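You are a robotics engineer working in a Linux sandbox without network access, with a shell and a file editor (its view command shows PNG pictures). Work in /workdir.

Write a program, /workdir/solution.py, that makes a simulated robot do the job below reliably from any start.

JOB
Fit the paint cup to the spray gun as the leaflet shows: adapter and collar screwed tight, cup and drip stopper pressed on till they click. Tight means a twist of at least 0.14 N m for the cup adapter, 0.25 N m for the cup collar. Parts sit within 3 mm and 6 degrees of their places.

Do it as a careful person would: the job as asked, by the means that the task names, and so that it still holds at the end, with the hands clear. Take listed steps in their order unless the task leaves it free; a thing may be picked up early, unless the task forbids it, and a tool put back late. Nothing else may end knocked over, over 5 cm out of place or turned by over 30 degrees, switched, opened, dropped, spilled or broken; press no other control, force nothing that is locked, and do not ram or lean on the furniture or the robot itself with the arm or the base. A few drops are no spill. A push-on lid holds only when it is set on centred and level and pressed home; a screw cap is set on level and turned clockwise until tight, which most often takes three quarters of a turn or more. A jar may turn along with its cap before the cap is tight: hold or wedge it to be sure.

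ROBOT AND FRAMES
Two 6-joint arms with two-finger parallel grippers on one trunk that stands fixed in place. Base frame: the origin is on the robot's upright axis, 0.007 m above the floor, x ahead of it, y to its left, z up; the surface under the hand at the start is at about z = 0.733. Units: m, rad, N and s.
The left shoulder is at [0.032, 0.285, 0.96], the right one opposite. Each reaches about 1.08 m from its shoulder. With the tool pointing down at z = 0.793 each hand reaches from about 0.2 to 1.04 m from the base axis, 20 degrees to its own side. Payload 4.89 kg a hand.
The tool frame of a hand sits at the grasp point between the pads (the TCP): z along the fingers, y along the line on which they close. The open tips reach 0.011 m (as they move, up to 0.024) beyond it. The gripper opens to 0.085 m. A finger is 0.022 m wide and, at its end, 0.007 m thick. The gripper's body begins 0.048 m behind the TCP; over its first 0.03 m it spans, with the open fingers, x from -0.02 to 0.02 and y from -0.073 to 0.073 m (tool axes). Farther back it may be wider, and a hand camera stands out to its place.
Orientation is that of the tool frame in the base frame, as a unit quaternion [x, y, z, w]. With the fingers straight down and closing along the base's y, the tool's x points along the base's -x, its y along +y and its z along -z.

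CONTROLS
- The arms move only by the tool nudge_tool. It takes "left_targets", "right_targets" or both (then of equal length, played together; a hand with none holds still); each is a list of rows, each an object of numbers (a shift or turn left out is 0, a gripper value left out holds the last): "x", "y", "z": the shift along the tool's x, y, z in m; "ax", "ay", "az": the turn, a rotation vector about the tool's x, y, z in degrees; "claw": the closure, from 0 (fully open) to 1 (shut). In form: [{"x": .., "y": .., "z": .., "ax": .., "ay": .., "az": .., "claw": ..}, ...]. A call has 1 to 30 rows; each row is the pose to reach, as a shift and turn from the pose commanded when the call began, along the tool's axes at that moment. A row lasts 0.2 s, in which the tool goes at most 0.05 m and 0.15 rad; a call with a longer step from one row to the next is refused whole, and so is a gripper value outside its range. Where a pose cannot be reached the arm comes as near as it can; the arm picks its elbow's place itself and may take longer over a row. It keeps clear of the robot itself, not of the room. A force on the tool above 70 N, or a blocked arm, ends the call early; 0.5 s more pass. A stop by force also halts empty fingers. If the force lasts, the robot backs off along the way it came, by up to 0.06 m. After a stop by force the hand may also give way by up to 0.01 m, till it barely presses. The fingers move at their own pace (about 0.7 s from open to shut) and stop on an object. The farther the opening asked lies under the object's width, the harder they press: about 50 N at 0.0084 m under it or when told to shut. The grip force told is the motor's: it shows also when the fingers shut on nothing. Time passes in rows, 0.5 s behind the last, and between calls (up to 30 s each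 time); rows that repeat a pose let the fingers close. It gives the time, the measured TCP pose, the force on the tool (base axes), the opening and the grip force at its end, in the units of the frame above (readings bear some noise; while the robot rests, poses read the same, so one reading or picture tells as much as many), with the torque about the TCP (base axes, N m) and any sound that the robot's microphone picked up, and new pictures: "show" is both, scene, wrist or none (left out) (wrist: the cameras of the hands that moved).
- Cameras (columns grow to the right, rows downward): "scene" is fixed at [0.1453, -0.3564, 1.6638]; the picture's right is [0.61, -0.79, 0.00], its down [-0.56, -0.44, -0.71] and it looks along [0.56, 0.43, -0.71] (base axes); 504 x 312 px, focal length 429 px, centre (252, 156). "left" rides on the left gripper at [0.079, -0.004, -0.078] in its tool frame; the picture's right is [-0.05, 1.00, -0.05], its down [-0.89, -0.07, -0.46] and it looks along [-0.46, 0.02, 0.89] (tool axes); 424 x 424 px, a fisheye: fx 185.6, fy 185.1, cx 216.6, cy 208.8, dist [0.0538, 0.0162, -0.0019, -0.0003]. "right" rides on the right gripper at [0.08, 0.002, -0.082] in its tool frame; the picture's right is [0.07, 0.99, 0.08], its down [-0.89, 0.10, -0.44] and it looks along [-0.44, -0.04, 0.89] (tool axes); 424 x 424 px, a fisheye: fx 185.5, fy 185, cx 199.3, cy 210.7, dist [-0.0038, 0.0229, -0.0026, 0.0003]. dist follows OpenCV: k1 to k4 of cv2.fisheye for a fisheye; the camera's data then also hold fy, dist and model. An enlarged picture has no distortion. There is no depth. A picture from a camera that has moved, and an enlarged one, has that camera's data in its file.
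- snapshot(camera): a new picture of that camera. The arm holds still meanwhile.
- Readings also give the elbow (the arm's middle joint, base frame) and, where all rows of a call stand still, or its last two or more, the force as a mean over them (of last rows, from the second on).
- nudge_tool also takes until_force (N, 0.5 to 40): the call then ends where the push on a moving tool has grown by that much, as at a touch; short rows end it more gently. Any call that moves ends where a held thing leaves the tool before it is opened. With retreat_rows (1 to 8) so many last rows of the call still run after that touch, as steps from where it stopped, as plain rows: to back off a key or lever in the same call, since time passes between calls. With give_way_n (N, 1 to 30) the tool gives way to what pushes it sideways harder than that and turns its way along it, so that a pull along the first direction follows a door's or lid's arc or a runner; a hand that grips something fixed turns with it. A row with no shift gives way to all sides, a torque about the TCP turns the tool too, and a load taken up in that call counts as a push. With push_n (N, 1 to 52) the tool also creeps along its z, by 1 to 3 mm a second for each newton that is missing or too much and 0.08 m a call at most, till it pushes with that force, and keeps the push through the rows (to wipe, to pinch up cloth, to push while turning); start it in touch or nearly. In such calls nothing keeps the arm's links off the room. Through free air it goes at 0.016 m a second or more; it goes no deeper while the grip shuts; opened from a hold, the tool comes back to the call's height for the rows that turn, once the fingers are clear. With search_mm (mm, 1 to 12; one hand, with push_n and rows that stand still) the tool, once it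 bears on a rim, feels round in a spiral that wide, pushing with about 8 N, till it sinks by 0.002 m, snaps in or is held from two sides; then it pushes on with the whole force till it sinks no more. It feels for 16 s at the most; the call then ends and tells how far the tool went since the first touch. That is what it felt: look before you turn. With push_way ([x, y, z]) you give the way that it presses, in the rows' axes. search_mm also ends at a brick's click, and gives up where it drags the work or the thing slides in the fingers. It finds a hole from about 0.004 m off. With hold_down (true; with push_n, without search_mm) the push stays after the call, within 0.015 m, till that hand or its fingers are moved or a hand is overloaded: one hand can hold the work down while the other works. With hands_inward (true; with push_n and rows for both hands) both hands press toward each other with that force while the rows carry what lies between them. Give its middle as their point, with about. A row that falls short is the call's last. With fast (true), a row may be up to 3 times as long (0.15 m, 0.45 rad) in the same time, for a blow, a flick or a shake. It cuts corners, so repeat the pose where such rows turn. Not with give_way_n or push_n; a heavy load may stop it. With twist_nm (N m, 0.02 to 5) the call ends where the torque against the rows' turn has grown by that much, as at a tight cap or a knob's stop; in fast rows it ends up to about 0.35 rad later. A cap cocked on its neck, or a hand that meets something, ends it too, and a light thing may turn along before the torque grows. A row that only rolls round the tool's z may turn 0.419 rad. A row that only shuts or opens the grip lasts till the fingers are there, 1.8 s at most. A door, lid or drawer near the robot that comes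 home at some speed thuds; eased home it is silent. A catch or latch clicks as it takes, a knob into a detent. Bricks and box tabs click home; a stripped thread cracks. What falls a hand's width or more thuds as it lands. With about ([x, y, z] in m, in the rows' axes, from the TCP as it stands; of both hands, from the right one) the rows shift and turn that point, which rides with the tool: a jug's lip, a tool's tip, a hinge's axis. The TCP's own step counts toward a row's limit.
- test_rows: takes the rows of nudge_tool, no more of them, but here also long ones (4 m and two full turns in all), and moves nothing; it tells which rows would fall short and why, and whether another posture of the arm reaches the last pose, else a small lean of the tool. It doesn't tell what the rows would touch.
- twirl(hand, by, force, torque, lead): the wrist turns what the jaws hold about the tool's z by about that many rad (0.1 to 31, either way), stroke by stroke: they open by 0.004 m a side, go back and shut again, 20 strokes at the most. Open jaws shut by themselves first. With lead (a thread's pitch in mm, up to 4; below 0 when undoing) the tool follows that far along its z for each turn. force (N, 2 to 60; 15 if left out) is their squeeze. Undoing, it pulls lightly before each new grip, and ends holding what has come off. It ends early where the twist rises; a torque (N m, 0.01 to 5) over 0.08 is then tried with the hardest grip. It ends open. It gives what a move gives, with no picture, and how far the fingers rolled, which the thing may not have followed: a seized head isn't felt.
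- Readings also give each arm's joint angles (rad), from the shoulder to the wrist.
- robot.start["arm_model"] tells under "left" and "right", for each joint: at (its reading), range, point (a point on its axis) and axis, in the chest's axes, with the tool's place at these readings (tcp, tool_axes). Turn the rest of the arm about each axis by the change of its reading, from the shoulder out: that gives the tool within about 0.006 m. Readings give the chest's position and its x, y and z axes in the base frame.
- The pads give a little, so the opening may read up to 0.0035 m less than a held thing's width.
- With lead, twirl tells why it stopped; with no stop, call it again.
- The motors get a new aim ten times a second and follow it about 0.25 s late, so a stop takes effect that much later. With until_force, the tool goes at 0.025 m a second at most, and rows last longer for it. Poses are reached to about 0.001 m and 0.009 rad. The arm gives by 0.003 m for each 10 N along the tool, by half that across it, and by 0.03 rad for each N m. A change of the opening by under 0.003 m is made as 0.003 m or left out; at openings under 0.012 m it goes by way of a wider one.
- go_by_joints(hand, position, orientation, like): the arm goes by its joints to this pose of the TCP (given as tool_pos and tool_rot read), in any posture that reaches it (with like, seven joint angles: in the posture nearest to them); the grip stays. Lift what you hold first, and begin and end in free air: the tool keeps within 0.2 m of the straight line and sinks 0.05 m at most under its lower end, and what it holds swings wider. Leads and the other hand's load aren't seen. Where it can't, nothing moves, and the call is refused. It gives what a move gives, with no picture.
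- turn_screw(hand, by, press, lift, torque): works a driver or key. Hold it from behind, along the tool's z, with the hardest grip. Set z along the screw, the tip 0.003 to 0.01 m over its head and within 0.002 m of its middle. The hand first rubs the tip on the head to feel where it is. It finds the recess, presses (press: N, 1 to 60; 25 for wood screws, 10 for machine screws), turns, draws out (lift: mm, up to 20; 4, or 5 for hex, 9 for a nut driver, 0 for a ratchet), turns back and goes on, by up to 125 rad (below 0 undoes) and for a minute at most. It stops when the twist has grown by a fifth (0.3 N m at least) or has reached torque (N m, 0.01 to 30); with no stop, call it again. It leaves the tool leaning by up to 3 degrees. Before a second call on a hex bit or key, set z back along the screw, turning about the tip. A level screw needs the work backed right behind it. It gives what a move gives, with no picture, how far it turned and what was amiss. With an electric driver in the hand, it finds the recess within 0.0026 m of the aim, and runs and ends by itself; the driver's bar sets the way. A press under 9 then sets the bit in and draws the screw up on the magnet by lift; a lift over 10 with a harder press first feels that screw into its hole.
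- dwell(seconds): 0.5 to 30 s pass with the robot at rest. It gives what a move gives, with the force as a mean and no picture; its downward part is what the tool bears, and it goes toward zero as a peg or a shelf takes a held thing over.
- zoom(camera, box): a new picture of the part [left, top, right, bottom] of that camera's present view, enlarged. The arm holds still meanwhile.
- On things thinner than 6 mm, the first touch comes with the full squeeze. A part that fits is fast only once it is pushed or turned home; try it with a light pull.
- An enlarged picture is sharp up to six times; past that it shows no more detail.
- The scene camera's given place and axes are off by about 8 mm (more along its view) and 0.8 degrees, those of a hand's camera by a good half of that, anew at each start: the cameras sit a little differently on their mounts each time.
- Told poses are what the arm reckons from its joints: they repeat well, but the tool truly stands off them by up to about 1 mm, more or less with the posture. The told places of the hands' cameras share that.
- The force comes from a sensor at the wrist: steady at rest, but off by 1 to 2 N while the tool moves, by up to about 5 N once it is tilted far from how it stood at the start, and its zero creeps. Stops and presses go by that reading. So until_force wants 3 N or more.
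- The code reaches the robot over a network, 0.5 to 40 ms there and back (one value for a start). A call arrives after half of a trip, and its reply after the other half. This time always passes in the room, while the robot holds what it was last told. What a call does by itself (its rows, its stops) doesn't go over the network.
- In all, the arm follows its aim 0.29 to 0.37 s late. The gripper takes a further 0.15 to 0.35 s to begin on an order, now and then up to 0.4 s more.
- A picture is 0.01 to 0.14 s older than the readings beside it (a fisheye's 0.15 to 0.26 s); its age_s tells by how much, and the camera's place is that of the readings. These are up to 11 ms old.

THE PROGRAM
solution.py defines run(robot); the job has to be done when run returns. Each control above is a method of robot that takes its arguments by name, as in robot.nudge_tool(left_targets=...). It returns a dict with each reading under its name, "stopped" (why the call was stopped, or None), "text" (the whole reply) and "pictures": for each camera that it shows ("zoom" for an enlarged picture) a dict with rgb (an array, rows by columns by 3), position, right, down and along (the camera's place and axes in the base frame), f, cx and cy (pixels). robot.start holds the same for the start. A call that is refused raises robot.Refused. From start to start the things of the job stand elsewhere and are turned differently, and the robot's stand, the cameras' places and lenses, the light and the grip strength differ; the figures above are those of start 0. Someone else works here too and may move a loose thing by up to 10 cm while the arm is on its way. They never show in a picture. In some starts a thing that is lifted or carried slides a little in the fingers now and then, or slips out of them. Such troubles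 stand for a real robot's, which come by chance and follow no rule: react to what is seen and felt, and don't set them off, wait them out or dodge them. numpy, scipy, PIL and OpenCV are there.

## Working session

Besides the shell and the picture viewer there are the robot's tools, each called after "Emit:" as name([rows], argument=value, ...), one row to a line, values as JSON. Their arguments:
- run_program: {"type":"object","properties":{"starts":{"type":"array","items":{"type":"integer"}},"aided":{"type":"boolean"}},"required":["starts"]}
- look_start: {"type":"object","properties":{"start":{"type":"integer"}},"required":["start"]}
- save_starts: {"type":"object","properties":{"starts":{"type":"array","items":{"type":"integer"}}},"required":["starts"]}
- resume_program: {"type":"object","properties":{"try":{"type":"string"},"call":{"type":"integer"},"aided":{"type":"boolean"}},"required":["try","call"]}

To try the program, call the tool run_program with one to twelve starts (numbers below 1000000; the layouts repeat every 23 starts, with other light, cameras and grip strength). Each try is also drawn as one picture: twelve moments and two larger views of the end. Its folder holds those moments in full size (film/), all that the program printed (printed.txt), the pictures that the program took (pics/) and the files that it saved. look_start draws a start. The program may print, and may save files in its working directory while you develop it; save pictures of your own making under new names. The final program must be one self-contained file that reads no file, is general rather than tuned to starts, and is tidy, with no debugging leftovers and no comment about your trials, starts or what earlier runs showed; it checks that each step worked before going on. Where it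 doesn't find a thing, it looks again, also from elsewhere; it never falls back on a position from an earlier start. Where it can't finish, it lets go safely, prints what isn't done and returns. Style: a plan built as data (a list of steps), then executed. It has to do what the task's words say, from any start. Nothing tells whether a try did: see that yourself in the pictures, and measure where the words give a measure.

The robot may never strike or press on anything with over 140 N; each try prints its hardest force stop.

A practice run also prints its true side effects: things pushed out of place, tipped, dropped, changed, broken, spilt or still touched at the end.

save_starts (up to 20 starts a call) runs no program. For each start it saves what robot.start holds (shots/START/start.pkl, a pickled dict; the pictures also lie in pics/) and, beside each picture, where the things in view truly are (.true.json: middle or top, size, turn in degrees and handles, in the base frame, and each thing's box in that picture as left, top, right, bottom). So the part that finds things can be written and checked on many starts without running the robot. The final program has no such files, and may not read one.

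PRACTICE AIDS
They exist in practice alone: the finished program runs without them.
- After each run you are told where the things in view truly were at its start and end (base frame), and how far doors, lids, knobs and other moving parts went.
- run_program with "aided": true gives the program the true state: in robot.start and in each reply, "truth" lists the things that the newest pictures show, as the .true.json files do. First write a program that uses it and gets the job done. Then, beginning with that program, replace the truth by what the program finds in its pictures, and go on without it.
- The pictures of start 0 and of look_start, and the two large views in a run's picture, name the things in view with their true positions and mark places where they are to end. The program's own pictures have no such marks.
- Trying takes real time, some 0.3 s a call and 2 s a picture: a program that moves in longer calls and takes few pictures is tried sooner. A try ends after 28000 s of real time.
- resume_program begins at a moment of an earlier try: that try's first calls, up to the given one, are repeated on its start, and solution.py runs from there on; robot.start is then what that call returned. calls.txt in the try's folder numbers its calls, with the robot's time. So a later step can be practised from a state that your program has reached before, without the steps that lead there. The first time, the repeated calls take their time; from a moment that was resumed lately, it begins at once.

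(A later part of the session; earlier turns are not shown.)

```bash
    return fit(body, [view], free, np.array([2.5, 1.5, 1, 0.6]) * MM, body.middle)


def still_there(hand, body):
    seen, support = refit(hand, body, freedoms(2 * MM * ALONG_BENCH, [0.05 * UP], 0.01))
    note('  there', support, (seen.middle - body.middle) / MM, truth_of(hand, seen))  #DBG
    if support < 0.3 or norm(seen.middle - body.middle) > 4 * MM:
        raise Setback(f"the {body.shape.name} is no longer where it was")
    return Body(body.shape, seen.foot, seen.axis, body.size)


def pick_up(cell, hand, body, pose):
    cell.travel(hand, shifted(pose, HOVER), body.width + LEEWAY)
    seen = still_there(hand, body)
    pose = shifted(pose, (seen.middle - body.middle) * [1, 1, 0])
    hand.move(shifted(pose, HOVER))
    if hand.feel(-HOVER, TOUCH):
        note('  touched', (hand.pose - pose)[:3, 3] / MM)  #DBG
        if hand.pose[2, 3] > pose[2, 3] + 2 * MM:
            raise Setback(f"the fingers met something over the {body.shape.name}")
        hand.move(shifted(hand.aim, (tip_reach(body.width) - tip_reach(hand.gap) + MM) * UP))
    load = still_there(hand, seen).moved(inverse(hand.pose))
    close_on(hand, body, HARD)
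    hand.load = Body(body.shape, load.foot * [1, 0, 1], unit(load.axis * [1, 0, 1]), body.size)  # the pads centre it
    del cell.loose[body.shape]
    hand.move(shifted(hand.aim, HOVER), 0.012)
    check_grip(cell, hand)


def check_grip(cell, hand):
    if not holds(hand, hand.load):
        lost, hand.load = hand.load.moved(hand.pose), None
        cell.loose[lost.shape] = lost.shape.resting(np.r_[lost.middle[:2], cell.bench], 90, 0, cell.size)
        raise Setback(f"the {lost.shape.name} has slipped out of the fingers")


def look_at_load(cell, hand):
    """See how the part lies in the fingers now."""
    check_grip(cell, hand)
    x, y, z = hand.pose[:3, :3].T
    held = hand.load.moved(hand.pose)
    seen, support = refit(hand, held, freedoms([MM * x, 0.3 * MM * y, MM * z], [0.05 * y], 0.02))
    note('  load', support, (seen.foot - held.foot) / MM, angle(seen.axis, held.axis) / DEG, seen.size / held.size, 'prior', truth_of(hand, held), 'seen', truth_of(hand, seen))  #DBG
    if support > 0.35:
        hand.load = Body(held.shape, seen.foot, seen.axis, held.size).moved(inverse(hand.pose))


def aligned(pose, load, target):
    """The pose, changed by as little as puts the held part on the target."""
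    held = load.moved(pose)
    turn = unit(np.cross(held.axis, target.axis)) * angle(held.axis, target.axis)
    return shifted(turned(pose, turn, held.foot), target.foot - held.foot)


def let_go(hand):
    """Open the fingers and lift them off the part. Gives the part as it was left."""
    hand.ease_off()
    body, hand.load = hand.load.moved(hand.pose), None
    open_round(hand, body)
    hand.move(shifted(hand.aim, HOVER), 0.012)
    return body


def put_down(cell, hand, pose, place):
    cell.travel(hand, shifted(pose, HOVER))
    look_at_load(cell, hand)
    hand.move(shifted(aligned(pose, hand.load, place), HOVER / 2))
    hand.feel(-HOVER / 2 - 6 * MM * UP, TOUCH)
    let_go(hand)
    cell.loose[place.shape] = place


def lower_onto(cell, hand, pose, seat):
    """Lower the held part into its seat; where it lands on a rim, try again a little to each side."""
    cell.travel(hand, shifted(pose, HOVER))
    offsets = [np.zeros(3)] + [far * MM * level(turn * DEG) for far in (1.5, 3) for turn in range(0, 360, 60)]
    for count, offset in enumerate(offsets):
        if count % 3 == 0:
            look_at_load(cell, hand)
        pose = aligned(pose, hand.load, seat)
        hand.follow([shifted(pose, offset + 0.02 * UP)] * 3)
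        zero = hand.force
        touched = hand.feel(-0.028 * UP, TOUCH, 0.003)
        note('  touch', touched, (hand.load.moved(hand.pose).foot - seat.foot) / MM, hand.force - zero)  #DBG
        cell.clicked = hand.heard("snap", "click") or hand.bear_down(8, zero)
        check_grip(cell, hand)
        proud = (hand.load.moved(hand.pose).foot - seat.foot)[2]
        note('  proud', proud / MM)  #DBG
        if proud < 2.5 * MM:
            return
        hand.move(shifted(pose, offset + 0.02 * UP), 0.01)
    raise Setback(f"the {seat.shape.name} does not go into its seat")


def check_seat(cell, hand, seat):
    seen, support = refit(hand, seat, freedoms([*(0.5 * MM * ALONG_BENCH), 3 * MM * UP], 0.03 * ALONG_BENCH, 0.01))
    note('  seat', support, (seen.middle - seat.middle) / MM, angle(seen.axis, UP) / DEG, truth_of(hand, seat))  #DBG
    cell.fitted[seat.shape] = seat


def run_down(hand, body, stroke, limit):
    """Turn a part clockwise, stroke by stroke, until it resists. Gives the angle turned and the hand's way back."""
    total, press = 0.0, -2.5 * MM * UP
    while total < 7 * 2 * math.pi:
        close_on(hand, body, FIRM)
        hand.play([shifted(stroke[0], press)] * 2)
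        stopped = hand.play([shifted(pose, press) for pose in stroke[1:]], twist_nm=limit)
        turn = norm(turn_between(stroke[0], hand.pose))
        total += turn
        note('  stroke', stopped, total / DEG, hand.reading("torque")[2], hand.force, (hand.pose - stroke[0])[2, 3] / MM)  #DBG
        open_round(hand, body)
        hand.follow(stroke[:round(turn / NOTCH)][::-1] + stroke[:1])
        if stopped:
            return total
    raise Setback(f"the {body.shape.name} does not get tight")


def tighten(hand, body, stroke, twist):
    """Turn on in small steps until the twist is measured. Tells whether it was."""
    zero = hand.twist(body.foot, 2)
    close_on(hand, body, HARD)
    felt = 0.0
    for turn in np.arange(1.5, 25, 1.5) * DEG:
        hand.play([turned(stroke[0], -turn * UP, body.foot)])
        if (felt := hand.twist(body.foot) - zero) >= twist and (felt := hand.twist(body.foot) - zero) >= twist:
            break
    open_round(hand, body)
    note('  tighten', felt, turn / DEG, 'zero after', hand.twist(body.foot, 2) - zero)  #DBG
    hand.move(stroke[0])
    return felt >= twist


# ---------------------------------------------------------------- the steps

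def look_round(cell, _):
    cell.survey()
    gun = find_gun(cell.views, cell.grid(0.005), cell.size)
    if gun is None:
        raise Setback("the gun is not to be found")
    views = [view for view in cell.views if sample(view.unhidden, [view.project(gun[:3, 3] + 0.03 * np.r_[ALONG_BENCH, -ALONG_BENCH])]).all()]
    gun[:3, 3] = find_inlet(views, gun[:3, 3], cell.size)[0].top
    cell.gun, cell.size = gun, np.clip((gun[2, 3] - cell.bench) / (GUN_HEIGHT * MM), 0.85, 1.15)
    cell.gun_points = gun_points(gun, cell.bench, cell.size)
    cell.map_bench()
    for hand in cell.hands[::-1]:
        cell.measure_inlet(hand, gun[:3, 3])
    gun[:3, 3] = cell.nearer(gun[:3, 3]).inlet
    cell.size = (gun[2, 3] - cell.bench) / (GUN_HEIGHT * MM)
    cell.gun_points = gun_points(gun, cell.bench, cell.size)
    note('size', cell.size, 'bench', cell.bench)  #DBG


def set_on(cell, step):
    seat = cell.seat(step.part, step.height)
    for _ in range(4):
        body = cell.locate(step.part)
        hand, pick, place, target = plan_carry(cell, body, seat)
        pick_up(cell, hand, body, pick)
        if target is seat:
            seat = cell.seat(step.part, step.height, hand)
            lower_onto(cell, hand, place, seat)
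            let_go(hand)
            return check_seat(cell, hand, seat)
        put_down(cell, hand, place, target)
    raise Setback(f"no grasp brings the {step.part.name} to the gun")


def press_home(cell, step):
    if cell.clicked:
        return
    body = cell.seat(step.part, step.height)
    gap = max(2 * step.part.outline[-1][0] * cell.size - 8.5, 2) * MM
    hand, pose = plan_press(cell, body, gap)
    seat = cell.seat(step.part, step.height, hand)
    pose = shifted(pose, seat.foot - body.foot)
    cell.travel(hand, shifted(pose, HOVER / 2), gap)
    zero = hand.force
    if not hand.feel(-HOVER / 2 - 6 * MM * UP, TOUCH, 0.003):
        raise Setback(f"the {step.part.name} is not under the fingers")
    note('  touch', (hand.pose - pose)[:3, 3] / MM)  #DBG
    cell.clicked = hand.heard("snap", "click") or hand.bear_down(52, zero)
    hand.move(shifted(pose, HOVER / 2), 0.006)
    hand.move(shifted(pose, HOVER), gap=OPEN)
    if not cell.clicked:
        raise Setback(f"the {step.part.name} did not click")
    check_seat(cell, hand, seat)


def screw_tight(cell, step):
    body = cell.seat(step.part, step.height + 3)  # half way down its thread
    steadied = cell.fitted.get(step.steadied)
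    hand, stroke, hold = plan_screwing(cell, body, steadied)
    stroke = [shifted(pose, hand.inlet - cell.gun[:3, 3]) for pose in stroke]
    seat, helper = cell.seat(step.part, step.height, hand), cell.other(hand)
    if steadied:
        cell.travel(helper, hold @ frame(origin=-0.06 * UP), steadied.width + 2 * LEEWAY)
        if helper.feel(0.06 * hold[:3, 2], 2 * TOUCH):
            raise Setback(f"the fingers met something beside the {step.steadied.name}")
        close_on(helper, steadied, HARD)
    else:
        cell.park(helper)
    cell.space(hand).travel(shifted(stroke[0], HOVER * 0.7), body.width + LEEWAY)
    if hand.feel(-HOVER * 0.7, TOUCH):
        raise Setback(f"the fingers met something over the {step.part.name}")
    tight = False
    for _ in range(8):
        run_down(hand, seat, stroke, 0.9 * step.twist)
        if tight := tighten(hand, seat, stroke, step.twist + 0.08):
            break
    hand.move(shifted(stroke[0], HOVER * 0.7), 0.012)
    if steadied:
        helper.set_gap(steadied.width + 2 * LEEWAY)
        helper.move(hold @ frame(origin=-0.06 * UP))
    if not tight:
        raise Setback(f"the {step.part.name} does not get tight")
    check_seat(cell, hand, seat)


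@dataclass(frozen=True)
class Step:
    text: str
    act: object
    part: Shape = None
    height: float = 0.0  # of the part's foot over the inlet's top once the step is done, in mm at nominal size
    twist: float = 0.0  # N m
    steadied: Shape = None  # the part that the other hand keeps from turning


PLAN = [
    Step("find the gun and the parts", look_round),
    Step("put the strainer into the inlet", set_on, STRAINER, -11.8),
    Step("set the adapter on the inlet", set_on, ADAPTER, -7.3),
    Step("screw the adapter tight", screw_tight, ADAPTER, -12.5, twist=0.14),
    Step("set the cup on the adapter", set_on, CUP, 3.6),
    Step("press the cup on till it clicks", press_home, CUP, 3.2),
    Step("put the sieve into the cup", set_on, SIEVE, 64.5),
    Step("put the lid on", set_on, LID, 79.8),
    Step("set the collar on the cup", set_on, COLLAR, 74.0),
    Step("screw the collar tight", screw_tight, COLLAR, 67.8, twist=0.25, steadied=CUP),
    Step("set the drip stopper into the lid", set_on, STOPPER, 104.1),
    Step("press the drip stopper in till it clicks", press_home, STOPPER, 102.5),
]
TRIES = 6


def recover(cell, hand):
    """After a setback, lay down what the hand holds, or open it, and draw it back."""
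    if hand.load and holds(hand, hand.load):
        hand.move(shifted(hand.aim, HOVER / 2), 0.01)
        space = cell.space(hand, alone=True)
        options = [(*best_place(cell, space, hand.load, place), extra, place)
                   for extra, place in resting_places(cell, hand.load.shape)]
        _, pose, _, place = min(options, key=lambda option: option[0] + option[2])
        put_down(cell, hand, pose, place)
    elif cell.space(hand).clearance(hand.joints, hand.gap) < 0.02 or hand.pose[2, 3] < cell.bench + 0.08:
        hand.load = None
        hand.set_gap(hand.gap + LEEWAY)
        hand.move(shifted(hand.aim, HOVER if hand.aim[2, 2] < -0.5 else -0.06 * hand.aim[:3, 2]), 0.012)


def run(robot):
    cell = Cell(robot)

    def works(act, subject):
        try:
            act(cell, subject)
        except (Setback, robot.Refused) as trouble:
            print(f"Setback: {trouble}")
            return False
        return True

    pending = list(PLAN)
    while pending and cell.setbacks < TRIES:
        note('STEP', pending[0].text)  #DBG
        if works(pending[0].act, pending[0]):
            pending, cell.setbacks = pending[1:], 0
        else:
            cell.setbacks += 1
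            for hand in cell.hands:
                works(recover, hand)
    for hand in cell.hands:
        works(Cell.park, hand)
    print("Not done: " + "; ".join(step.text for step in pending) if pending else "Done: the cup is fitted.")
E
python - <<'E'
s=open('/workdir/dev/g_cell.py').read()
s=s.replace('''        self.views = []  # of the whole bench
''','''        self.views = []  # of the whole bench
        self.clicked = False  # whether the part put on last has clicked home
        self.setbacks = 0  # in the present step
''')
s=s.replace('''    def other(self, hand):''','''    def whim(self):
        """A random cost that makes a step go about it differently after each setback."""
        return 0.4 * self.setbacks * self.random.random()

    def other(self, hand):''')
open('/workdir/dev/g_cell.py','w').write(s)
s=open('/workdir/dev/d_hand.py').read()
s=s.replace('''        self.aim = self.pose  # the pose''','''        self.parking = frame(attitude(math.pi, 0), self.arm.base + [0.36, 0.13 * self.arm.side, 0.16])
        self.aim = self.pose  # the pose''')
open('/workdir/dev/d_hand.py','w').write(s)
s=open('/workdir/dev/b_view.py').read()
s=s.replace("        self.bench_colour = None\n","        self.bench_colour, self.calibrated = None, False\n")
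open('/workdir/dev/b_view.py','w').write(s)
s=open('/workdir/dev/x_log.py').read()
s=s.replace("def call(**k): r=getattr(s.r,n)(**k); _T[2]+=1; return r","""def call(**k):
            r=getattr(s.r,n)(**k); _T[2]+=1
            if n=='zoom': _TRUE.clear(); _TRUE.update({t['name']:t for t in r.get('truth') or []})
            return r""")
s=s.replace("class _Counted:","""_TRUE={}
def truth_of(_,b):
    t=_TRUE.get(b.shape.name)
    return '' if t is None else f"(true {((np.array(t['centre'])-b.middle)*1000).round(1)} tilt {t['tilt']}/{angle(b.axis,UP)/DEG:.0f})"
def _att(p):
    x=np.cross(p[:3,1],-UP); h=math.atan2(x[1],x[0])
    return f'(h {h/DEG%360:.0f} lean {math.atan2(p[:3,2]@level(h),-p[2,2])/DEG:.0f} roll {math.asin(p[2,1])/DEG:.0f})'
class _Counted:""")
s=s.replace("load=_plain(h.load),time=_T[0])","load=_plain(h.load),time=_T[0],truth=dict(_TRUE))").replace("'allow a turn' not in l","'joints allow' not in l")
open('/workdir/dev/x_log.py','w').write(s)
s=open('/workdir/dev/off.py').read()
s=s.replace("def note_reply(h): pass","""def note_reply(h): pass
def truth_of(*a): return ''
def _att(p):
    x=np.cross(p[:3,1],-UP); h=math.atan2(x[1],x[0])
    return f'(h {h/DEG%360:.0f} lean {math.atan2(p[:3,2]@level(h),-p[2,2])/DEG:.0f} roll {math.asin(p[2,1])/DEG:.0f})'""").replace("v.time=d['time'];","v.time=d['time']; v.truth=d.get('truth');")
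open('/workdir/dev/off.py','w').write(s)
E
cat > build.sh <<'E'
#!/bin/sh
# build.sh dev | final
cd /workdir
if [ "$1" = final ]; then cat dev/[a-m]_*.py | grep -v '#DBG' > solution.py; else cat dev/[a-m]_*.py dev/x_log.py $2 > solution.py; fi
python -m py_compile solution.py && wc -l solution.py
E
chmod +x build.sh; ./build.sh dev
cat > tmp/plan.py <<'E'
exec(open('dev/off.py').read())
class R: pass
def mkcell(s):
    r=R(); r.start=pickle.load(open(f'shots/{s}/start.pkl','rb')); cell=Cell(r)
    cams,V,F=load(f'024_start{s}'); cell.bench=bench_of(f'024_start{s}'); cell.views=[v for v in V if v.tag=='survey']
    cell.survey=lambda:None
    def mi(hand,near): hand.inlet=near.copy()
    cell.measure_inlet=mi; look_round(cell,None); return cell
if __name__=='__main__':
  for s in map(int,sys.argv[1:]):
    VERB[0]=False; cell=mkcell(s); VERB[0]=True; print('==',s,cell.gun[:3,3],cell.size)
    for st in PLAN[1:]:
        t=time.time(); print(st.part.name.split()[1][:5],end=' ')
        try:
            if st.act is set_on: plan_carry(cell,cell.loose[st.part],cell.seat(st.part,st.height))
            elif st.act is press_home: plan_press(cell,cell.seat(st.part,st.height),0.04 if st.part is CUP else .002)
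            else: plan_screwing(cell,cell.seat(st.part,st.height+3),cell.fitted.get(st.steadied))
        except Setback as e: print('FAIL',e)
        if time.time()-t>3: print('    slow',round(time.time()-t))
        cell.loose.pop(st.part,None); cell.fitted[st.part]=cell.seat(st.part,st.height)
E
python tmp/plan.py 3 6 10 | cut -c1-190
```

```text
1694 solution.py
== 3 [ 0.8692 -0.1825  0.8618] 1.0051406738651185
strai carry 0.2575 right pick (h 90 lean 0 roll 0) place (h 75 lean 0 roll 0) seat <strainer [ 0.   0.  38.2] ax [ 0.  0. -1.] x1.005>
adapt carry 2.546 left pick (h 135 lean -35 roll 0) place (h 105 lean -35 roll 0) seat <adapter [10.9 -0.  25.5] ax [-0.574  0.    -0.819] x1.005>
adapt screwing 2.495 right (h 300 lean -15 roll 0) 19 False
cup carry 0.2043 right pick (h 140 lean 15 roll -0) place (h 195 lean -75 roll 0) seat <cup [43.4  0.  23.2] ax [-0.966  0.    -0.259] x1.005>
cup press 0.9359 right (h 195 lean -15 roll 0)
sieve carry 2.655 left pick (h 315 lean 35 roll 0) place (h 300 lean 35 roll 0) seat <sieve [-18.6   0.   33.5] ax [ 0.574  0.    -0.819] x1.005>
lid carry 1.139 right pick (h 90 lean 0 roll 0) place (h 300 lean 0 roll 0) seat <lid [ 0.   0.  33.6] ax [ 0.  0. -1.] x1.005>
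colla carry 0.3882 right pick (h 60 lean 0 roll 0) place (h 120 lean 0 roll 0) seat <collar [-0.   0.  21.8] ax [ 0.  0. -1.] x1.005>
colla screwing 1.868 right (h 260 lean 0 roll 0) 30 (h 135 lean -72 roll -0)
stopp FAIL there is no way to take the drip stopper
stopp press 1.089 right (h 210 lean -15 roll -0)
== 6 [0.8518 0.1872 0.8733] 1.051036052822357
strai carry 0.2476 left pick (h 255 lean 0 roll 0) place (h 285 lean 0 roll 0) seat <strainer [ 0.   0.  38.7] ax [ 0.  0. -1.] x1.051>
adapt carry 0.3654 left pick (h 135 lean 0 roll 0) place (h 105 lean 0 roll 0) seat <adapter [-0.   0.  25.3] ax [ 0.  0. -1.] x1.051>
adapt screwing 2.407 left (h 325 lean 0 roll 0) 19 False
cup carry 0.3648 left pick (h 160 lean 0 roll -0) place (h 150 lean -90 roll -0) seat <cup [50.5  0.  12.5] ax [-1. -0. -0.] x1.051>
cup press 0.9152 left (h 165 lean -15 roll 0)
sieve carry 1.845 right pick (h 255 lean -35 roll 0) place (h 210 lean -35 roll 0) seat <sieve [18.9  0.  33.5] ax [-0.574  0.    -0.819] x1.051>
lid carry 1.17 left pick (h 15 lean 0 roll 0) place (h 60 lean 0 roll 0) seat <lid [ 0.  -0.  33.9] ax [ 0.  0. -1.] x1.051>
colla carry 0.3622 left pick (h 240 lean 0 roll 0) place (h 120 lean 0 roll 0) seat <collar [ 0.   0.  21.2] ax [ 0.  0. -1.] x1.051>
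colla screwing 1.85 left (h 245 lean 0 roll 0) 30 (h 225 lean -72 roll -0)
stopp carry 0.924 right pick (h 340 lean 0 roll -0) place (h 225 lean -90 roll 0) seat <stopper [18.   0.  17.2] ax [-1.  0. -0.] x1.051>
stopp press 1.057 left (h 150 lean -15 roll 0)
== 10 [ 0.8948 -0.3123  0.8787] 1.07960069459587
strai carry 0.4728 right pick (h 120 lean -15 roll 0) place (h 255 lean -15 roll 0) seat <strainer [10.3 -0.  39.6] ax [-0.259  0.    -0.966] x1.080>
adapt carry 0.8593 right pick (h 300 lean 25 roll 0) place (h 60 lean 25 roll 0) seat <adapter [-9.8  0.  25.9] ax [ 0.423  0.    -0.906] x1.080>
adapt screwing 2.341 right (h 305 lean -15 roll 0) 21 False
cup carry 0.2065 right pick (h 80 lean 15 roll -0) place (h 180 lean -75 roll 0) seat <cup [50.1  0.  24.3] ax [-0.966  0.    -0.259] x1.080>
cup press 0.9347 right (h 180 lean -15 roll 0)
sieve carry 0.9895 right pick (h 180 lean 0 roll 0) place (h 60 lean 0 roll 0) seat <sieve [ 0.   0.  35.7] ax [ 0.  0. -1.] x1.080>
lid carry 1.106 right pick (h 165 lean 0 roll 0) place (h 60 lean 0 roll 0) seat <lid [ 0.  -0.  34.3] ax [ 0.  0. -1.] x1.080>
colla carry 0.4056 right pick (h 90 lean 0 roll 0) place (h 60 lean 0 roll 0) seat <collar [ 0.   0.  20.8] ax [ 0.  0. -1.] x1.080>
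colla FAIL there is no way to turn the cup collar
stopp carry 1.005 right pick (h 360 lean 0 roll -0) place (h 165 lean -90 roll 0) seat <stopper [18.5  0.  17.2] ax [-1.  0. -0.] x1.080>
stopp press 1.071 right (h 180 lean -15 roll 0)
```

Emit:
run_program(starts=[0,3,6], aided=true)

```text
start 0: the program ran to its end; ended at 1454 s after 964 calls; force stops 0; side effects: none; picture: runs/025_start0/film.png
truly, at the start (base frame, m): inlet strainer middle [0.605, 0.255, 0.748], turned -6.0 degrees; cup sieve middle [0.733, 0.122, 0.744], turned -141.0 degrees; cup lid middle [0.627, 0.064, 0.748], turned 128.0 degrees; cup adapter middle [0.804, -0.157, 0.746], turned 171.0 degrees; paint cup middle [0.719, -0.166, 0.757], turned -2.0 degrees; cup collar middle [0.88, -0.342, 0.745], turned -22.0 degrees; drip stopper middle [0.713, -0.038, 0.74], turned -125.0 degrees; cup holder middle [0.766, 0.301, 0.741], turned -49.0 degrees
truly, at the end (base frame, m): cup sieve middle [0.853, 0.037, 0.94], turned -143.0 degrees; cup lid middle [0.852, 0.036, 0.959], turned 111.0 degrees; cup adapter middle [0.853, 0.037, 0.865], turned -147.0 degrees; paint cup middle [0.853, 0.037, 0.905], turned -158.0 degrees; cup collar middle [0.66, 0.036, 0.745], turned -67.0 degrees; drip stopper middle [0.713, -0.038, 0.74], turned -125.0 degrees
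Setback: the paint cup did not click
Setback: the paint cup did not click
Setback: the paint cup did not click
Setback: the paint cup did not click
Setback: the cup lid does not go into its seat
Setback: the cup lid does not go into its seat
Setback: the cup lid does not go into its seat
Setback: there is no way to take the cup collar
Setback: there is no way to take the cup collar
Setback: there is no way to take the cup collar
Setback: the cup collar does not go into its seat
Setback: the cup collar does not go into its seat
Setback: there is no way to take the cup collar
Not done: set the collar on the cup; screw the collar tight; set the drip stopper into the lid; press the drip stopper in till it clicks

start 3: the program ran to its end; ended at 1224 s after 820 calls; force stops 0; side effects: none; picture: runs/025_start3/film.png
truly, at the start (base frame, m): inlet strainer middle [0.76, -0.012, 0.746], turned -47.0 degrees; cup sieve middle [0.957, -0.081, 0.742], turned 45.0 degrees; cup lid middle [0.717, -0.337, 0.746], turned 28.0 degrees; cup adapter middle [0.982, 0.062, 0.744], turned -59.0 degrees; paint cup middle [0.685, -0.098, 0.755], turned -36.0 degrees; cup collar middle [0.888, -0.369, 0.743], turned 30.0 degrees; drip stopper middle [0.78, 0.047, 0.738], turned 93.0 degrees
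truly, at the end (base frame, m): inlet strainer middle [0.868, -0.182, 0.867], turned 115.0 degrees; cup sieve middle [0.868, -0.182, 0.941], turned 32.0 degrees; cup lid middle [0.868, -0.182, 0.96], turned -137.0 degrees; cup adapter middle [0.869, -0.183, 0.865], turned 116.0 degrees; paint cup middle [0.869, -0.183, 0.905], turned -170.0 degrees; cup collar middle [0.691, -0.076, 0.743], turned -31.0 degrees; drip stopper middle [0.78, 0.047, 0.738], turned 93.0 degrees
Setback: the cup lid does not go into its seat
Setback: the right hand did not get there (stopped in row 10 (right hand): the held thing left the tool; the commanded pose is now the measured one)
Setback: there is no way to take the cup collar
Setback: there is no way to take the cup collar
Setback: the cup collar does not go into its seat
Setback: the cup collar does not go into its seat
Setback: the cup collar does not go into its seat
Setback: there is no way to take the cup collar
Not done: set the collar on the cup; screw the collar tight; set the drip stopper into the lid; press the drip stopper in till it clicks

start 6: the program ran to its end; ended at 1296 s after 795 calls; force stops 0; side effects: none; picture: runs/025_start6/film.png
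truly, at the start (base frame, m): inlet strainer middle [0.781, -0.02, 0.752], turned -140.0 degrees; cup sieve middle [0.922, 0.046, 0.748], turned 20.0 degrees; cup lid middle [0.75, -0.16, 0.752], turned -85.0 degrees; cup adapter middle [0.682, 0.445, 0.75], turned 72.0 degrees; paint cup middle [0.704, 0.304, 0.761], turned -28.0 degrees; cup collar middle [0.703, 0.169, 0.749], turned -94.0 degrees; drip stopper middle [0.79, 0.05, 0.744], turned -15.0 degrees
truly, at the end (base frame, m): inlet strainer middle [0.852, 0.187, 0.877], turned -110.0 degrees; cup lid middle [0.852, 0.187, 0.973], turned 48.0 degrees; cup adapter middle [0.852, 0.187, 0.874], turned 176.0 degrees; paint cup middle [0.852, 0.187, 0.917], turned 101.0 degrees; cup collar middle [0.852, 0.187, 0.958], turned -90.0 degrees; drip stopper middle [0.852, 0.187, 0.992], turned -132.0 degrees
Setback: the paint cup does not go into its seat
Setback: the paint cup does not go into its seat
Setback: there is no way to take the cup collar
Setback: there is no way to take the cup collar
Setback: there is no way to take the cup collar
Setback: there is no way to take the cup collar
Setback: the left hand did not get there (stopped in row 6 (left hand): the held thing left the tool; the commanded pose is now the measured one)
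Done: the cup is fitted.
```

```bash
cd /workdir && grep -v -e twist -e candidate -e ' cal ' -e ' pad' runs/025_start0/log.txt | cut -c1-210 | head -150
```

```text
   0.0 c0 v-1 STEP find the gun and the parts
  68.6 c57 v35    gun 2.586 [0.8527 0.0389 0.8638] 96
  68.6 c57 v35 loose <strainer [605.  254.7 733.3] ax [0. 0. 1.] x0.986> <adapter [ 799.9 -156.   733.3] ax [0. 0. 1.] x0.986> <cup [ 682.9 -165.8  757.4] ax [1. 0. 0.] x0.986> <sieve [732.8 121.6 733.3] ax [0.
  84.5 c63 v38 inlet right <inlet [853.2  36.6 851.3] ax [0. 0. 1.] x0.972> 0.7487 [ 0.0707 -0.5099  0.0104]
 103.2 c71 v41 inlet left <inlet [852.5  36.8 851.8] ax [0. 0. 1.] x0.967> 0.6563 [-0.6612 -0.3358  0.5168]
 103.2 c71 v41 size 0.9898 bench 0.7333
 103.2 c71 v41 STEP put the strainer into the inlet
 110.5 c75 v43    rival 1.379 0.886 <strainer [604.8 254.8 733.3] ax [0. 0. 1.] x0.992>
 110.5 c75 v43    rival 0.8903 0.4819 <strainer [606.1 255.2 763.6] ax [ 0. -0. -1.] x0.994>
 110.5 c75 v43    rival 0.4275 0.1964 <strainer [619.4 233.3 738.6] ax [-0.555  0.832  0.   ] x0.990>
 110.5 c75 v43    rival 0.09337 0.04386 <strainer [623.2 255.7 738.6] ax [-0.891 -0.454  0.   ] x0.990>
 110.5 c75 v43    rival 0.4632 0.2467 <strainer [601.8 258.8 738.6] ax [ 0.574 -0.819  0.   ] x0.990>
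 110.5 c75 v43    rival 0.1456 0.08537 <strainer [596.3 239.  738.6] ax [0.832 0.555 0.   ] x0.990>
 110.5 c75 v43 located <strainer [604.8 254.8 733.3] ax [0. 0. 1.] x0.992> (true [ 0.2  0.2 -0.4] tilt 0/0)
 110.5 c75 v43 carry 0.3486 left pick (h 180 lean 0 roll 0) place (h 270 lean 0 roll 0) seat <strainer [ 0.   0.  37.7] ax [ 0.  0. -1.] x0.992>
 114.6 c77 v44   there 0.8966 [ 0.1799 -0.2109  0.    ] (true [ 0.   0.4 -0.4] tilt 0/0)
 118.3 c80 v45   there 0.729 [0.1211 0.0548 0.    ] (true [-0.1  0.3 -0.3] tilt 0/0)
 125.4 c84 v46   load 0.8113 [ 0.1618 -0.3794 -0.0572] 0.9032 1.004 prior (true [ 0.7 -0.2  0. ] tilt 0/0) seen (true [ 0.5 -0.  -0. ] tilt 0/1)
 129.0 c86 v46   touch True [-0.145   0.2412  1.1307] [-1.21 -0.59  1.86]
 130.3 c87 v46     bear [-1.91  0.27  6.3 ] 0 [-0.0893 -0.4369 -2.763 ]
 131.5 c88 v46     bear [-2.18  0.38  7.99] 0 [-0.3758 -0.3964 -3.528 ]
 131.5 c88 v46   proud 1.131
 135.6 c92 v47   seat 0.686 [ 0.0848 -0.0206  1.8128] 0.3179 (true [0.5 0.2 1.1] tilt 0/0)
 135.6 c92 v47 STEP set the adapter on the inlet
 149.9 c97 v49    rival 1.012 0.6055 <adapter [ 804.9 -157.5  733.2] ax [0. 0. 1.] x0.996>
 149.9 c97 v49    rival 0.5393 0.2184 <adapter [ 799.2 -170.7  744.6] ax [0.437 0.9   0.   ] x0.987>
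 149.9 c97 v49    rival 0.4438 0.194 <adapter [ 816.9 -164.7  744.6] ax [-0.84   0.543  0.   ] x0.987>
 149.9 c97 v49    rival 0.5925 0.2612 <adapter [ 809.5 -148.1  744.6] ax [-0.471 -0.882  0.   ] x0.988>
 149.9 c97 v49    rival 0.4839 0.2057 <adapter [ 795.1 -152.2  744.6] ax [ 0.887 -0.462  0.   ] x0.988>
 149.9 c97 v49    rival 0.5904 0.2739 <adapter [ 801.7 -160.9  759.5] ax [ 0. -0. -1.] x0.989>
 149.9 c97 v49 located <adapter [ 804.9 -157.5  733.2] ax [0. 0. 1.] x0.996> (true [-0.9  0.5 -0.4] tilt 0/0)
 149.9 c97 v49 carry 0.5437 right pick (h 165 lean 15 roll 0) place (h 75 lean 15 roll 0) seat <adapter [-6.8  0.  26.2] ax [ 0.259  0.    -0.966] x0.996>
 153.4 c99 v50   there 0.6667 [-0.2127 -0.0561  0.    ] (true [-0.7  0.6 -0.4] tilt 0/0)
 157.1 c102 v51   there 0.6084 [-0.0413  0.1957  0.    ] (true [-0.7  0.4 -0.3] tilt 0/0)
 164.8 c106 v52   load 0.3894 [ 0.0942  0.2868 -0.002 ] 0.7113 1.006 prior (true [-0.   0.7  0. ] tilt 0/0) seen (true [-0.1  0.6 -0.1] tilt 0/1)
 168.3 c108 v52   touch True [-0.3696  0.172   2.1544] [0.45 0.27 0.46]
 169.5 c109 v52     bear [-0.14 -0.09  5.27] 0 [ 0.2675  0.0729 -3.    ]
 170.8 c110 v52     bear [-0.38 -0.11  6.98] 0 [ 0.2465  0.0594 -4.2285]
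 170.8 c110 v52   proud 2.155
 174.9 c114 v53   seat 0.6386 [ 0.0557 -0.0611  2.1416] 0.9817 (true [-0.2  0.4  2.2] tilt 0/0)
 174.9 c114 v53 STEP screw the adapter tight
 174.9 c114 v53 screwing 2.649 left (h 315 lean 0 roll 0) 17 False
 198.3 c122 v53   stroke False 79.97 0.03 [1.  0.2 3.8] -0.6742
 210.5 c127 v53   stroke False 159.9 0.03 [-0.5  0.5  2.2] -0.3742
 222.7 c132 v53   stroke False 240 0.01 [0.  0.4 2.9] -0.2742
 234.5 c137 v53   stroke False 320.3 0.03 [0.  0.6 3.7] -0.2742
 246.3 c142 v53   stroke False 400.1 0.03 [-0.2  0.6  3.2] 0.02575
 258.1 c147 v53   stroke False 480 0.03 [-0.7  0.8  3.6] -0.5742
 270.1 c152 v53   stroke False 559.9 0.02 [0.5 0.5 5.2] 0.3258
 282.1 c157 v53   stroke False 640 0.02 [ 1.2 -0.4  2.9] -0.3742
 294.5 c162 v53   stroke False 720.1 0.02 [-1.6  0.9  4. ] 0.02575
 307.0 c167 v53   stroke False 800 0.01 [-0.1 -0.2  2.6] -0.1742
 318.6 c172 v53   stroke False 880.1 0.03 [-0.1  0.1  4.9] -0.1742
 331.0 c177 v53   stroke False 960.1 0.01 [-0.2  0.3  2.7] -0.2742
 343.0 c182 v53   stroke False 1040 0.04 [1.  0.4 3.3] -0.07425
 354.8 c187 v53   stroke False 1120 0.02 [0.6 0.1 3.4] -0.3742
 366.6 c192 v53   stroke False 1200 0.03 [ 0.1 -0.2  3.4] -0.2742
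 378.4 c197 v53   stroke False 1280 0.01 [-0.1  0.4  3.1] -0.3742
 388.3 c202 v53   stroke True 1308 -0.07 [ 0.2  0.3 -0.6] -0.3742
 433.1 c247 v53   tighten 0.2401 7.5 zero after 0.01517
 437.4 c250 v54   seat 0.4261 [0.163  0.0207 1.5488] 0.4159 (true [0.5 0.2 1.8] tilt 0/0)
 437.4 c250 v54 STEP set the cup on the adapter
 461.8 c258 v56    rival 1.275 0.8457 <cup [ 682.  -165.7  757.4] ax [ 1.    -0.026  0.   ] x0.994>
 461.8 c258 v56    rival 0.2431 0.1006 <cup [ 721.2 -203.3  757.4] ax [-0.073  0.997  0.   ] x0.990>
 461.8 c258 v56    rival 0.5497 0.3062 <cup [ 757.4 -167.5  757.4] ax [-1.     0.025  0.   ] x0.994>
 461.8 c258 v56    rival 0.2271 0.08051 <cup [ 720.  -128.3  757.4] ax [ 0.005 -1.     0.   ] x0.990>
 461.8 c258 v56    rival 0.3836 0.1347 <cup [ 719.5 -167.2  807.7] ax [ 0. -0. -1.] x0.991>
 461.8 c258 v56    rival 0.3916 0.1096 <cup [ 707.1 -163.4  733.1] ax [0. 0. 1.] x0.995>
 461.8 c258 v56 located <cup [ 682.  -165.7  757.4] ax [ 1.    -0.026  0.   ] x0.994> (true [-0.3  0.6 -0.4] tilt 90/90)
 461.8 c258 v56 carry 0.2248 right pick (h 179 lean 15 roll -0) place (h 195 lean -75 roll 0) seat <cup [42.9  0.  23.2] ax [-0.966  0.    -0.259] x0.994>
 464.8 c260 v57   there 0.8992 [ 0.2998 -0.0697  0.    ] (true [-0.6  0.7 -0.4] tilt 90/90)
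 468.5 c263 v58   there 0.8975 [-0.1051  0.2924  0.    ] (true [-0.4  0.4 -0.4] tilt 90/90)
 477.7 c267 v59   load 0.349 [-1.4102 -0.3844 -0.0385] 1.847 1.007 prior (true [0.4 0.5 0.4] tilt 1/0) seen (true [0.6 0.5 0.2] tilt 1/2)
 480.7 c269 v59   touch True [ 0.5599 -0.3532 11.637 ] [-0.31 -0.41 -0.5 ]
 481.9 c270 v59     bear [-1.41 -0.11  3.74] -0.9 [ 0.7535 -0.3595 -2.1   ]
 483.2 c271 v59     bear [-2.97 -1.09  6.38] -1.2 [ 0.742 -0.476 -3.717]
 484.4 c272 v59     bear [-1.32 -0.03  1.  ] -6.2 [ 0.2965 -0.1395  0.554 ]
 485.6 c273 v59     bear [-0.17 -1.06  0.25] -8.9 [-0.0015 -0.244   0.254 ]
 485.6 c273 v59   proud 2.741
 489.6 c276 v59   touch True [ 1.1121  0.0178 11.6078] [-0.67  1.22  0.69]
 490.8 c277 v59     bear [-2.09  0.74  4.44] -0.6 [ 0.9227 -0.3149 -2.4   ]
 492.1 c278 v59     bear [-3.27 -0.43  6.84] -0.9 [ 0.9092 -0.4039 -3.702 ]
 492.1 c278 v59   proud 10.74
 496.0 c281 v59   touch True [ 0.7987  1.1069 11.4099] [ 0.45 -0.19  0.56]
 497.2 c282 v59     bear [-2.28 -1.16  4.67] -1 [ 0.6675  0.4726 -2.    ]
 498.5 c283 v59     bear [-2.82 -1.85  6.09] -1.1 [ 0.4255  0.2986 -3.3985]
 499.7 c284 v59     bear [-2.73 -1.91  7.71] -1.2 [ 0.1025  0.1211 -4.158 ]
 499.7 c284 v59   proud 10.26
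 500.8 c286 v60   load 0.4118 [-0.2229  0.0768 -0.156 ] 0.2579 1.004 prior (true [0.  0.8 0.6] tilt 1/0) seen (true [0.1 0.7 0.6] tilt 1/0)
 503.7 c288 v60   touch True [-0.9217  1.041  10.4527] [ 0.62 -0.58  0.67]
 505.0 c289 v60     bear [ 0.69 -1.44  4.44] -0.5 [ 0.393   0.3811 -2.5   ]
 506.2 c290 v60     bear [ 0.04 -1.41  1.71] -4 [ 0.3965  0.4651 -0.602 ]
 507.4 c291 v60     bear [-0.81 -1.87  2.12] -7 [ 0.4025  0.1536 -0.4325]
 508.7 c292 v60     bear [0.4  0.01 4.36] -7.8 [ 0.781   0.0731 -2.2785]
 509.9 c293 v60     bear [-1.25 -1.26  6.75] -7.8 [ 0.741  -0.0254 -3.9165]
 509.9 c293 v60   proud 2.801
 514.7 c296 v60   touch True [-1.0638  0.3188  2.6718] [0.24 0.4  1.79]
 516.0 c297 v60     bear [-0.19 -0.3   5.94] -0.2 [ 0.036  -0.1709 -2.5945]
 517.2 c298 v60     bear [ 0.17 -0.17  7.79] -0.2 [ 0.1075 -0.2159 -3.5215]
 517.2 c298 v60   proud 2.555
 521.4 c301 v60   touch True [-1.0609 -0.4229 10.0698] [-1.02 -0.23  0.73]
 522.7 c302 v60     bear [-0.49  0.01  0.13] -3 [ 0.247  -0.9345  0.    ]
 523.9 c303 v60     bear [-0.06 -0.14  0.63] -6.2 [ 0.0735 -0.833   0.2   ]
 525.1 c304 v60     bear [-0.39  1.46  4.09] -7.3 [ 0.4645 -0.754  -1.7   ]
 526.4 c305 v60     bear [-0.09  0.52  6.55] -7.4 [ 0.506  -0.535  -3.3595]
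 526.4 c305 v60   proud 2.722
 527.6 c307 v61   load 0.4316 [-0.7242 -0.2344 -1.0783] 1.065 1.012 prior (true [0.1 1.  0.7] tilt 0/0) seen (true [0.2 1.  1.3] tilt 0/1)
 530.6 c309 v61   touch True [ 0.2027 -0.9315 10.453 ] [-0.8   0.1   2.28]
 531.9 c310 v61     bear [-1.19  1.66  5.09] -0.1 [ 0.58   -0.0179 -2.474 ]
 533.1 c311 v61     bear [-2.36  0.66  5.79] -0.8 [ 1.0015 -0.0689 -3.0835]
 534.3 c312 v61     bear [-3.21  0.39  7.38] -0.8 [ 0.7475  0.0301 -4.078 ]
 534.3 c312 v61   proud 9.672
 538.2 c315 v61   touch True [ 2.9659  0.2353 11.265 ] [ 0.39 -0.71  2.42]
 539.5 c316 v61     bear [ 0.05 -0.86  5.57] 0 [ 0.235  -0.3403 -2.511 ]
 540.7 c317 v61     bear [ 0.24 -0.83  7.31] 0 [ 0.3425 -0.3693 -3.6045]
 540.7 c317 v61   proud 11.31
 544.6 c320 v61   touch True [ 1.5659  2.8353 11.465 ] [0.85 0.72 1.94]
 545.9 c321 v61     bear [0.56 0.54 6.3 ] 0 [ 0.3039 -0.1278 -2.727 ]
 547.1 c322 v61     bear [0.6  0.54 6.71] 0 [ 0.3879 -0.0468 -3.492 ]
 547.1 c322 v61   proud 11.51
 548.1 c324 v62   load 0.3511 [-0.5662 -0.0319  0.0834] 1.254 0.9942 prior (true [0.4 0.6 1.7] tilt 1/0) seen (true [0.2 0.4 1.8] tilt 1/1)
 551.1 c326 v62   touch True [-1.8296  2.5731 11.4754] [0.57 0.37 1.35]
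 552.3 c327 v62     bear [-1.99 -1.03  5.95] 0 [ 0.3855 -0.1256 -2.9925]
 553.6 c328 v62     bear [-0.32 -0.12  7.67] -0.1 [ 0.287  -0.1801 -3.815 ]
 553.6 c328 v62   proud 11.46
 557.8 c331 v62   touch True [-2.3171 -0.4004  7.9273] [-0.32  0.49 -0.64]
 559.0 c332 v62     bear [ 0.16 -0.33  0.04] -3 [-0.644   0.1944  0.    ]
 560.3 c333 v62     bear [ 0.18 -0.21  1.79] -5.6 [-0.62    0.0449 -0.4   ]
 561.5 c334 v62     bear [ 0.03 -0.29  6.69] -5.8 [-0.493   0.0134 -2.9945]
 561.5 c334 v62   proud 2.163
 565.6 c338 v63   seat 0.3363 [-0.0133 -0.0374  0.7473] 1.163 (true [-0.2  0.4  3.3] tilt 0/0)
 565.6 c338 v63 STEP press the cup on till it clicks
 565.6 c338 v63 press 0.984 left (h 150 lean -15 roll 0)
 582.4 c342 v63   touch [2.6925 1.7192 3.9657]
 583.6 c343 v63     bear [-0.09 -0.2   4.95] -0.3 [-0.5165 -0.7285 -2.7   ]
 584.9 c344 v63     bear [ 0.1  -0.08  9.38] -1.1 [-0.33   -0.5585 -4.9   ]
 586.1 c345 v63     bear [ 0.15 -0.39 11.56] -2.1 [-0.715  -0.5705 -6.9   ]
 587.3 c346 v63     bear [-0.07 -0.14 15.68] -2.3 [-0.7925 -0.629  -9.7   ]
 588.6 c347 v63     bear [-0.29  0.15 20.18] -2.6 [ -1.103  -0.45  -12.4  ]
 589.8 c348 v63     bear [ 1.68 -3.8  17.54] -7.7 [ -1.0465   0.6725 -10.3   ]
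 591.0 c349 v63     bear [ 0.21 -0.2   7.48] -22.4 [-1.1945 -2.0975  1.4   ]
 595.0 c351 v63 PRINT Setback: the paint cup did not click
 595.0 c351 v63 STEP press the cup on till it clicks
 595.0 c351 v63 press 1.007 left (h 195 lean -15 roll 0)
 600.8 c353 v63   touch [1.3517 0.2305 0.0657]
 602.0 c354 v63     bear [1.17 0.82 3.8 ] -0.2 [-0.4325  0.253  -2.8   ]
 603.3 c355 v63     bear [ 1.9  -0.79  8.81] -1 [-0.457 -0.224 -5.   ]
 604.5 c356 v63     bear [ 3.03  0.03 11.69] -1.7 [-1.272   0.5575 -7.3   ]
 605.8 c357 v63     bear [ 3.   -0.18 14.59] -2.6 [-1.3175  0.962  -9.4   ]
 607.0 c358 v63     bear [ 2.1  -1.12 12.76] -12.8 [ 0.5325 -0.165  -2.2   ]
```

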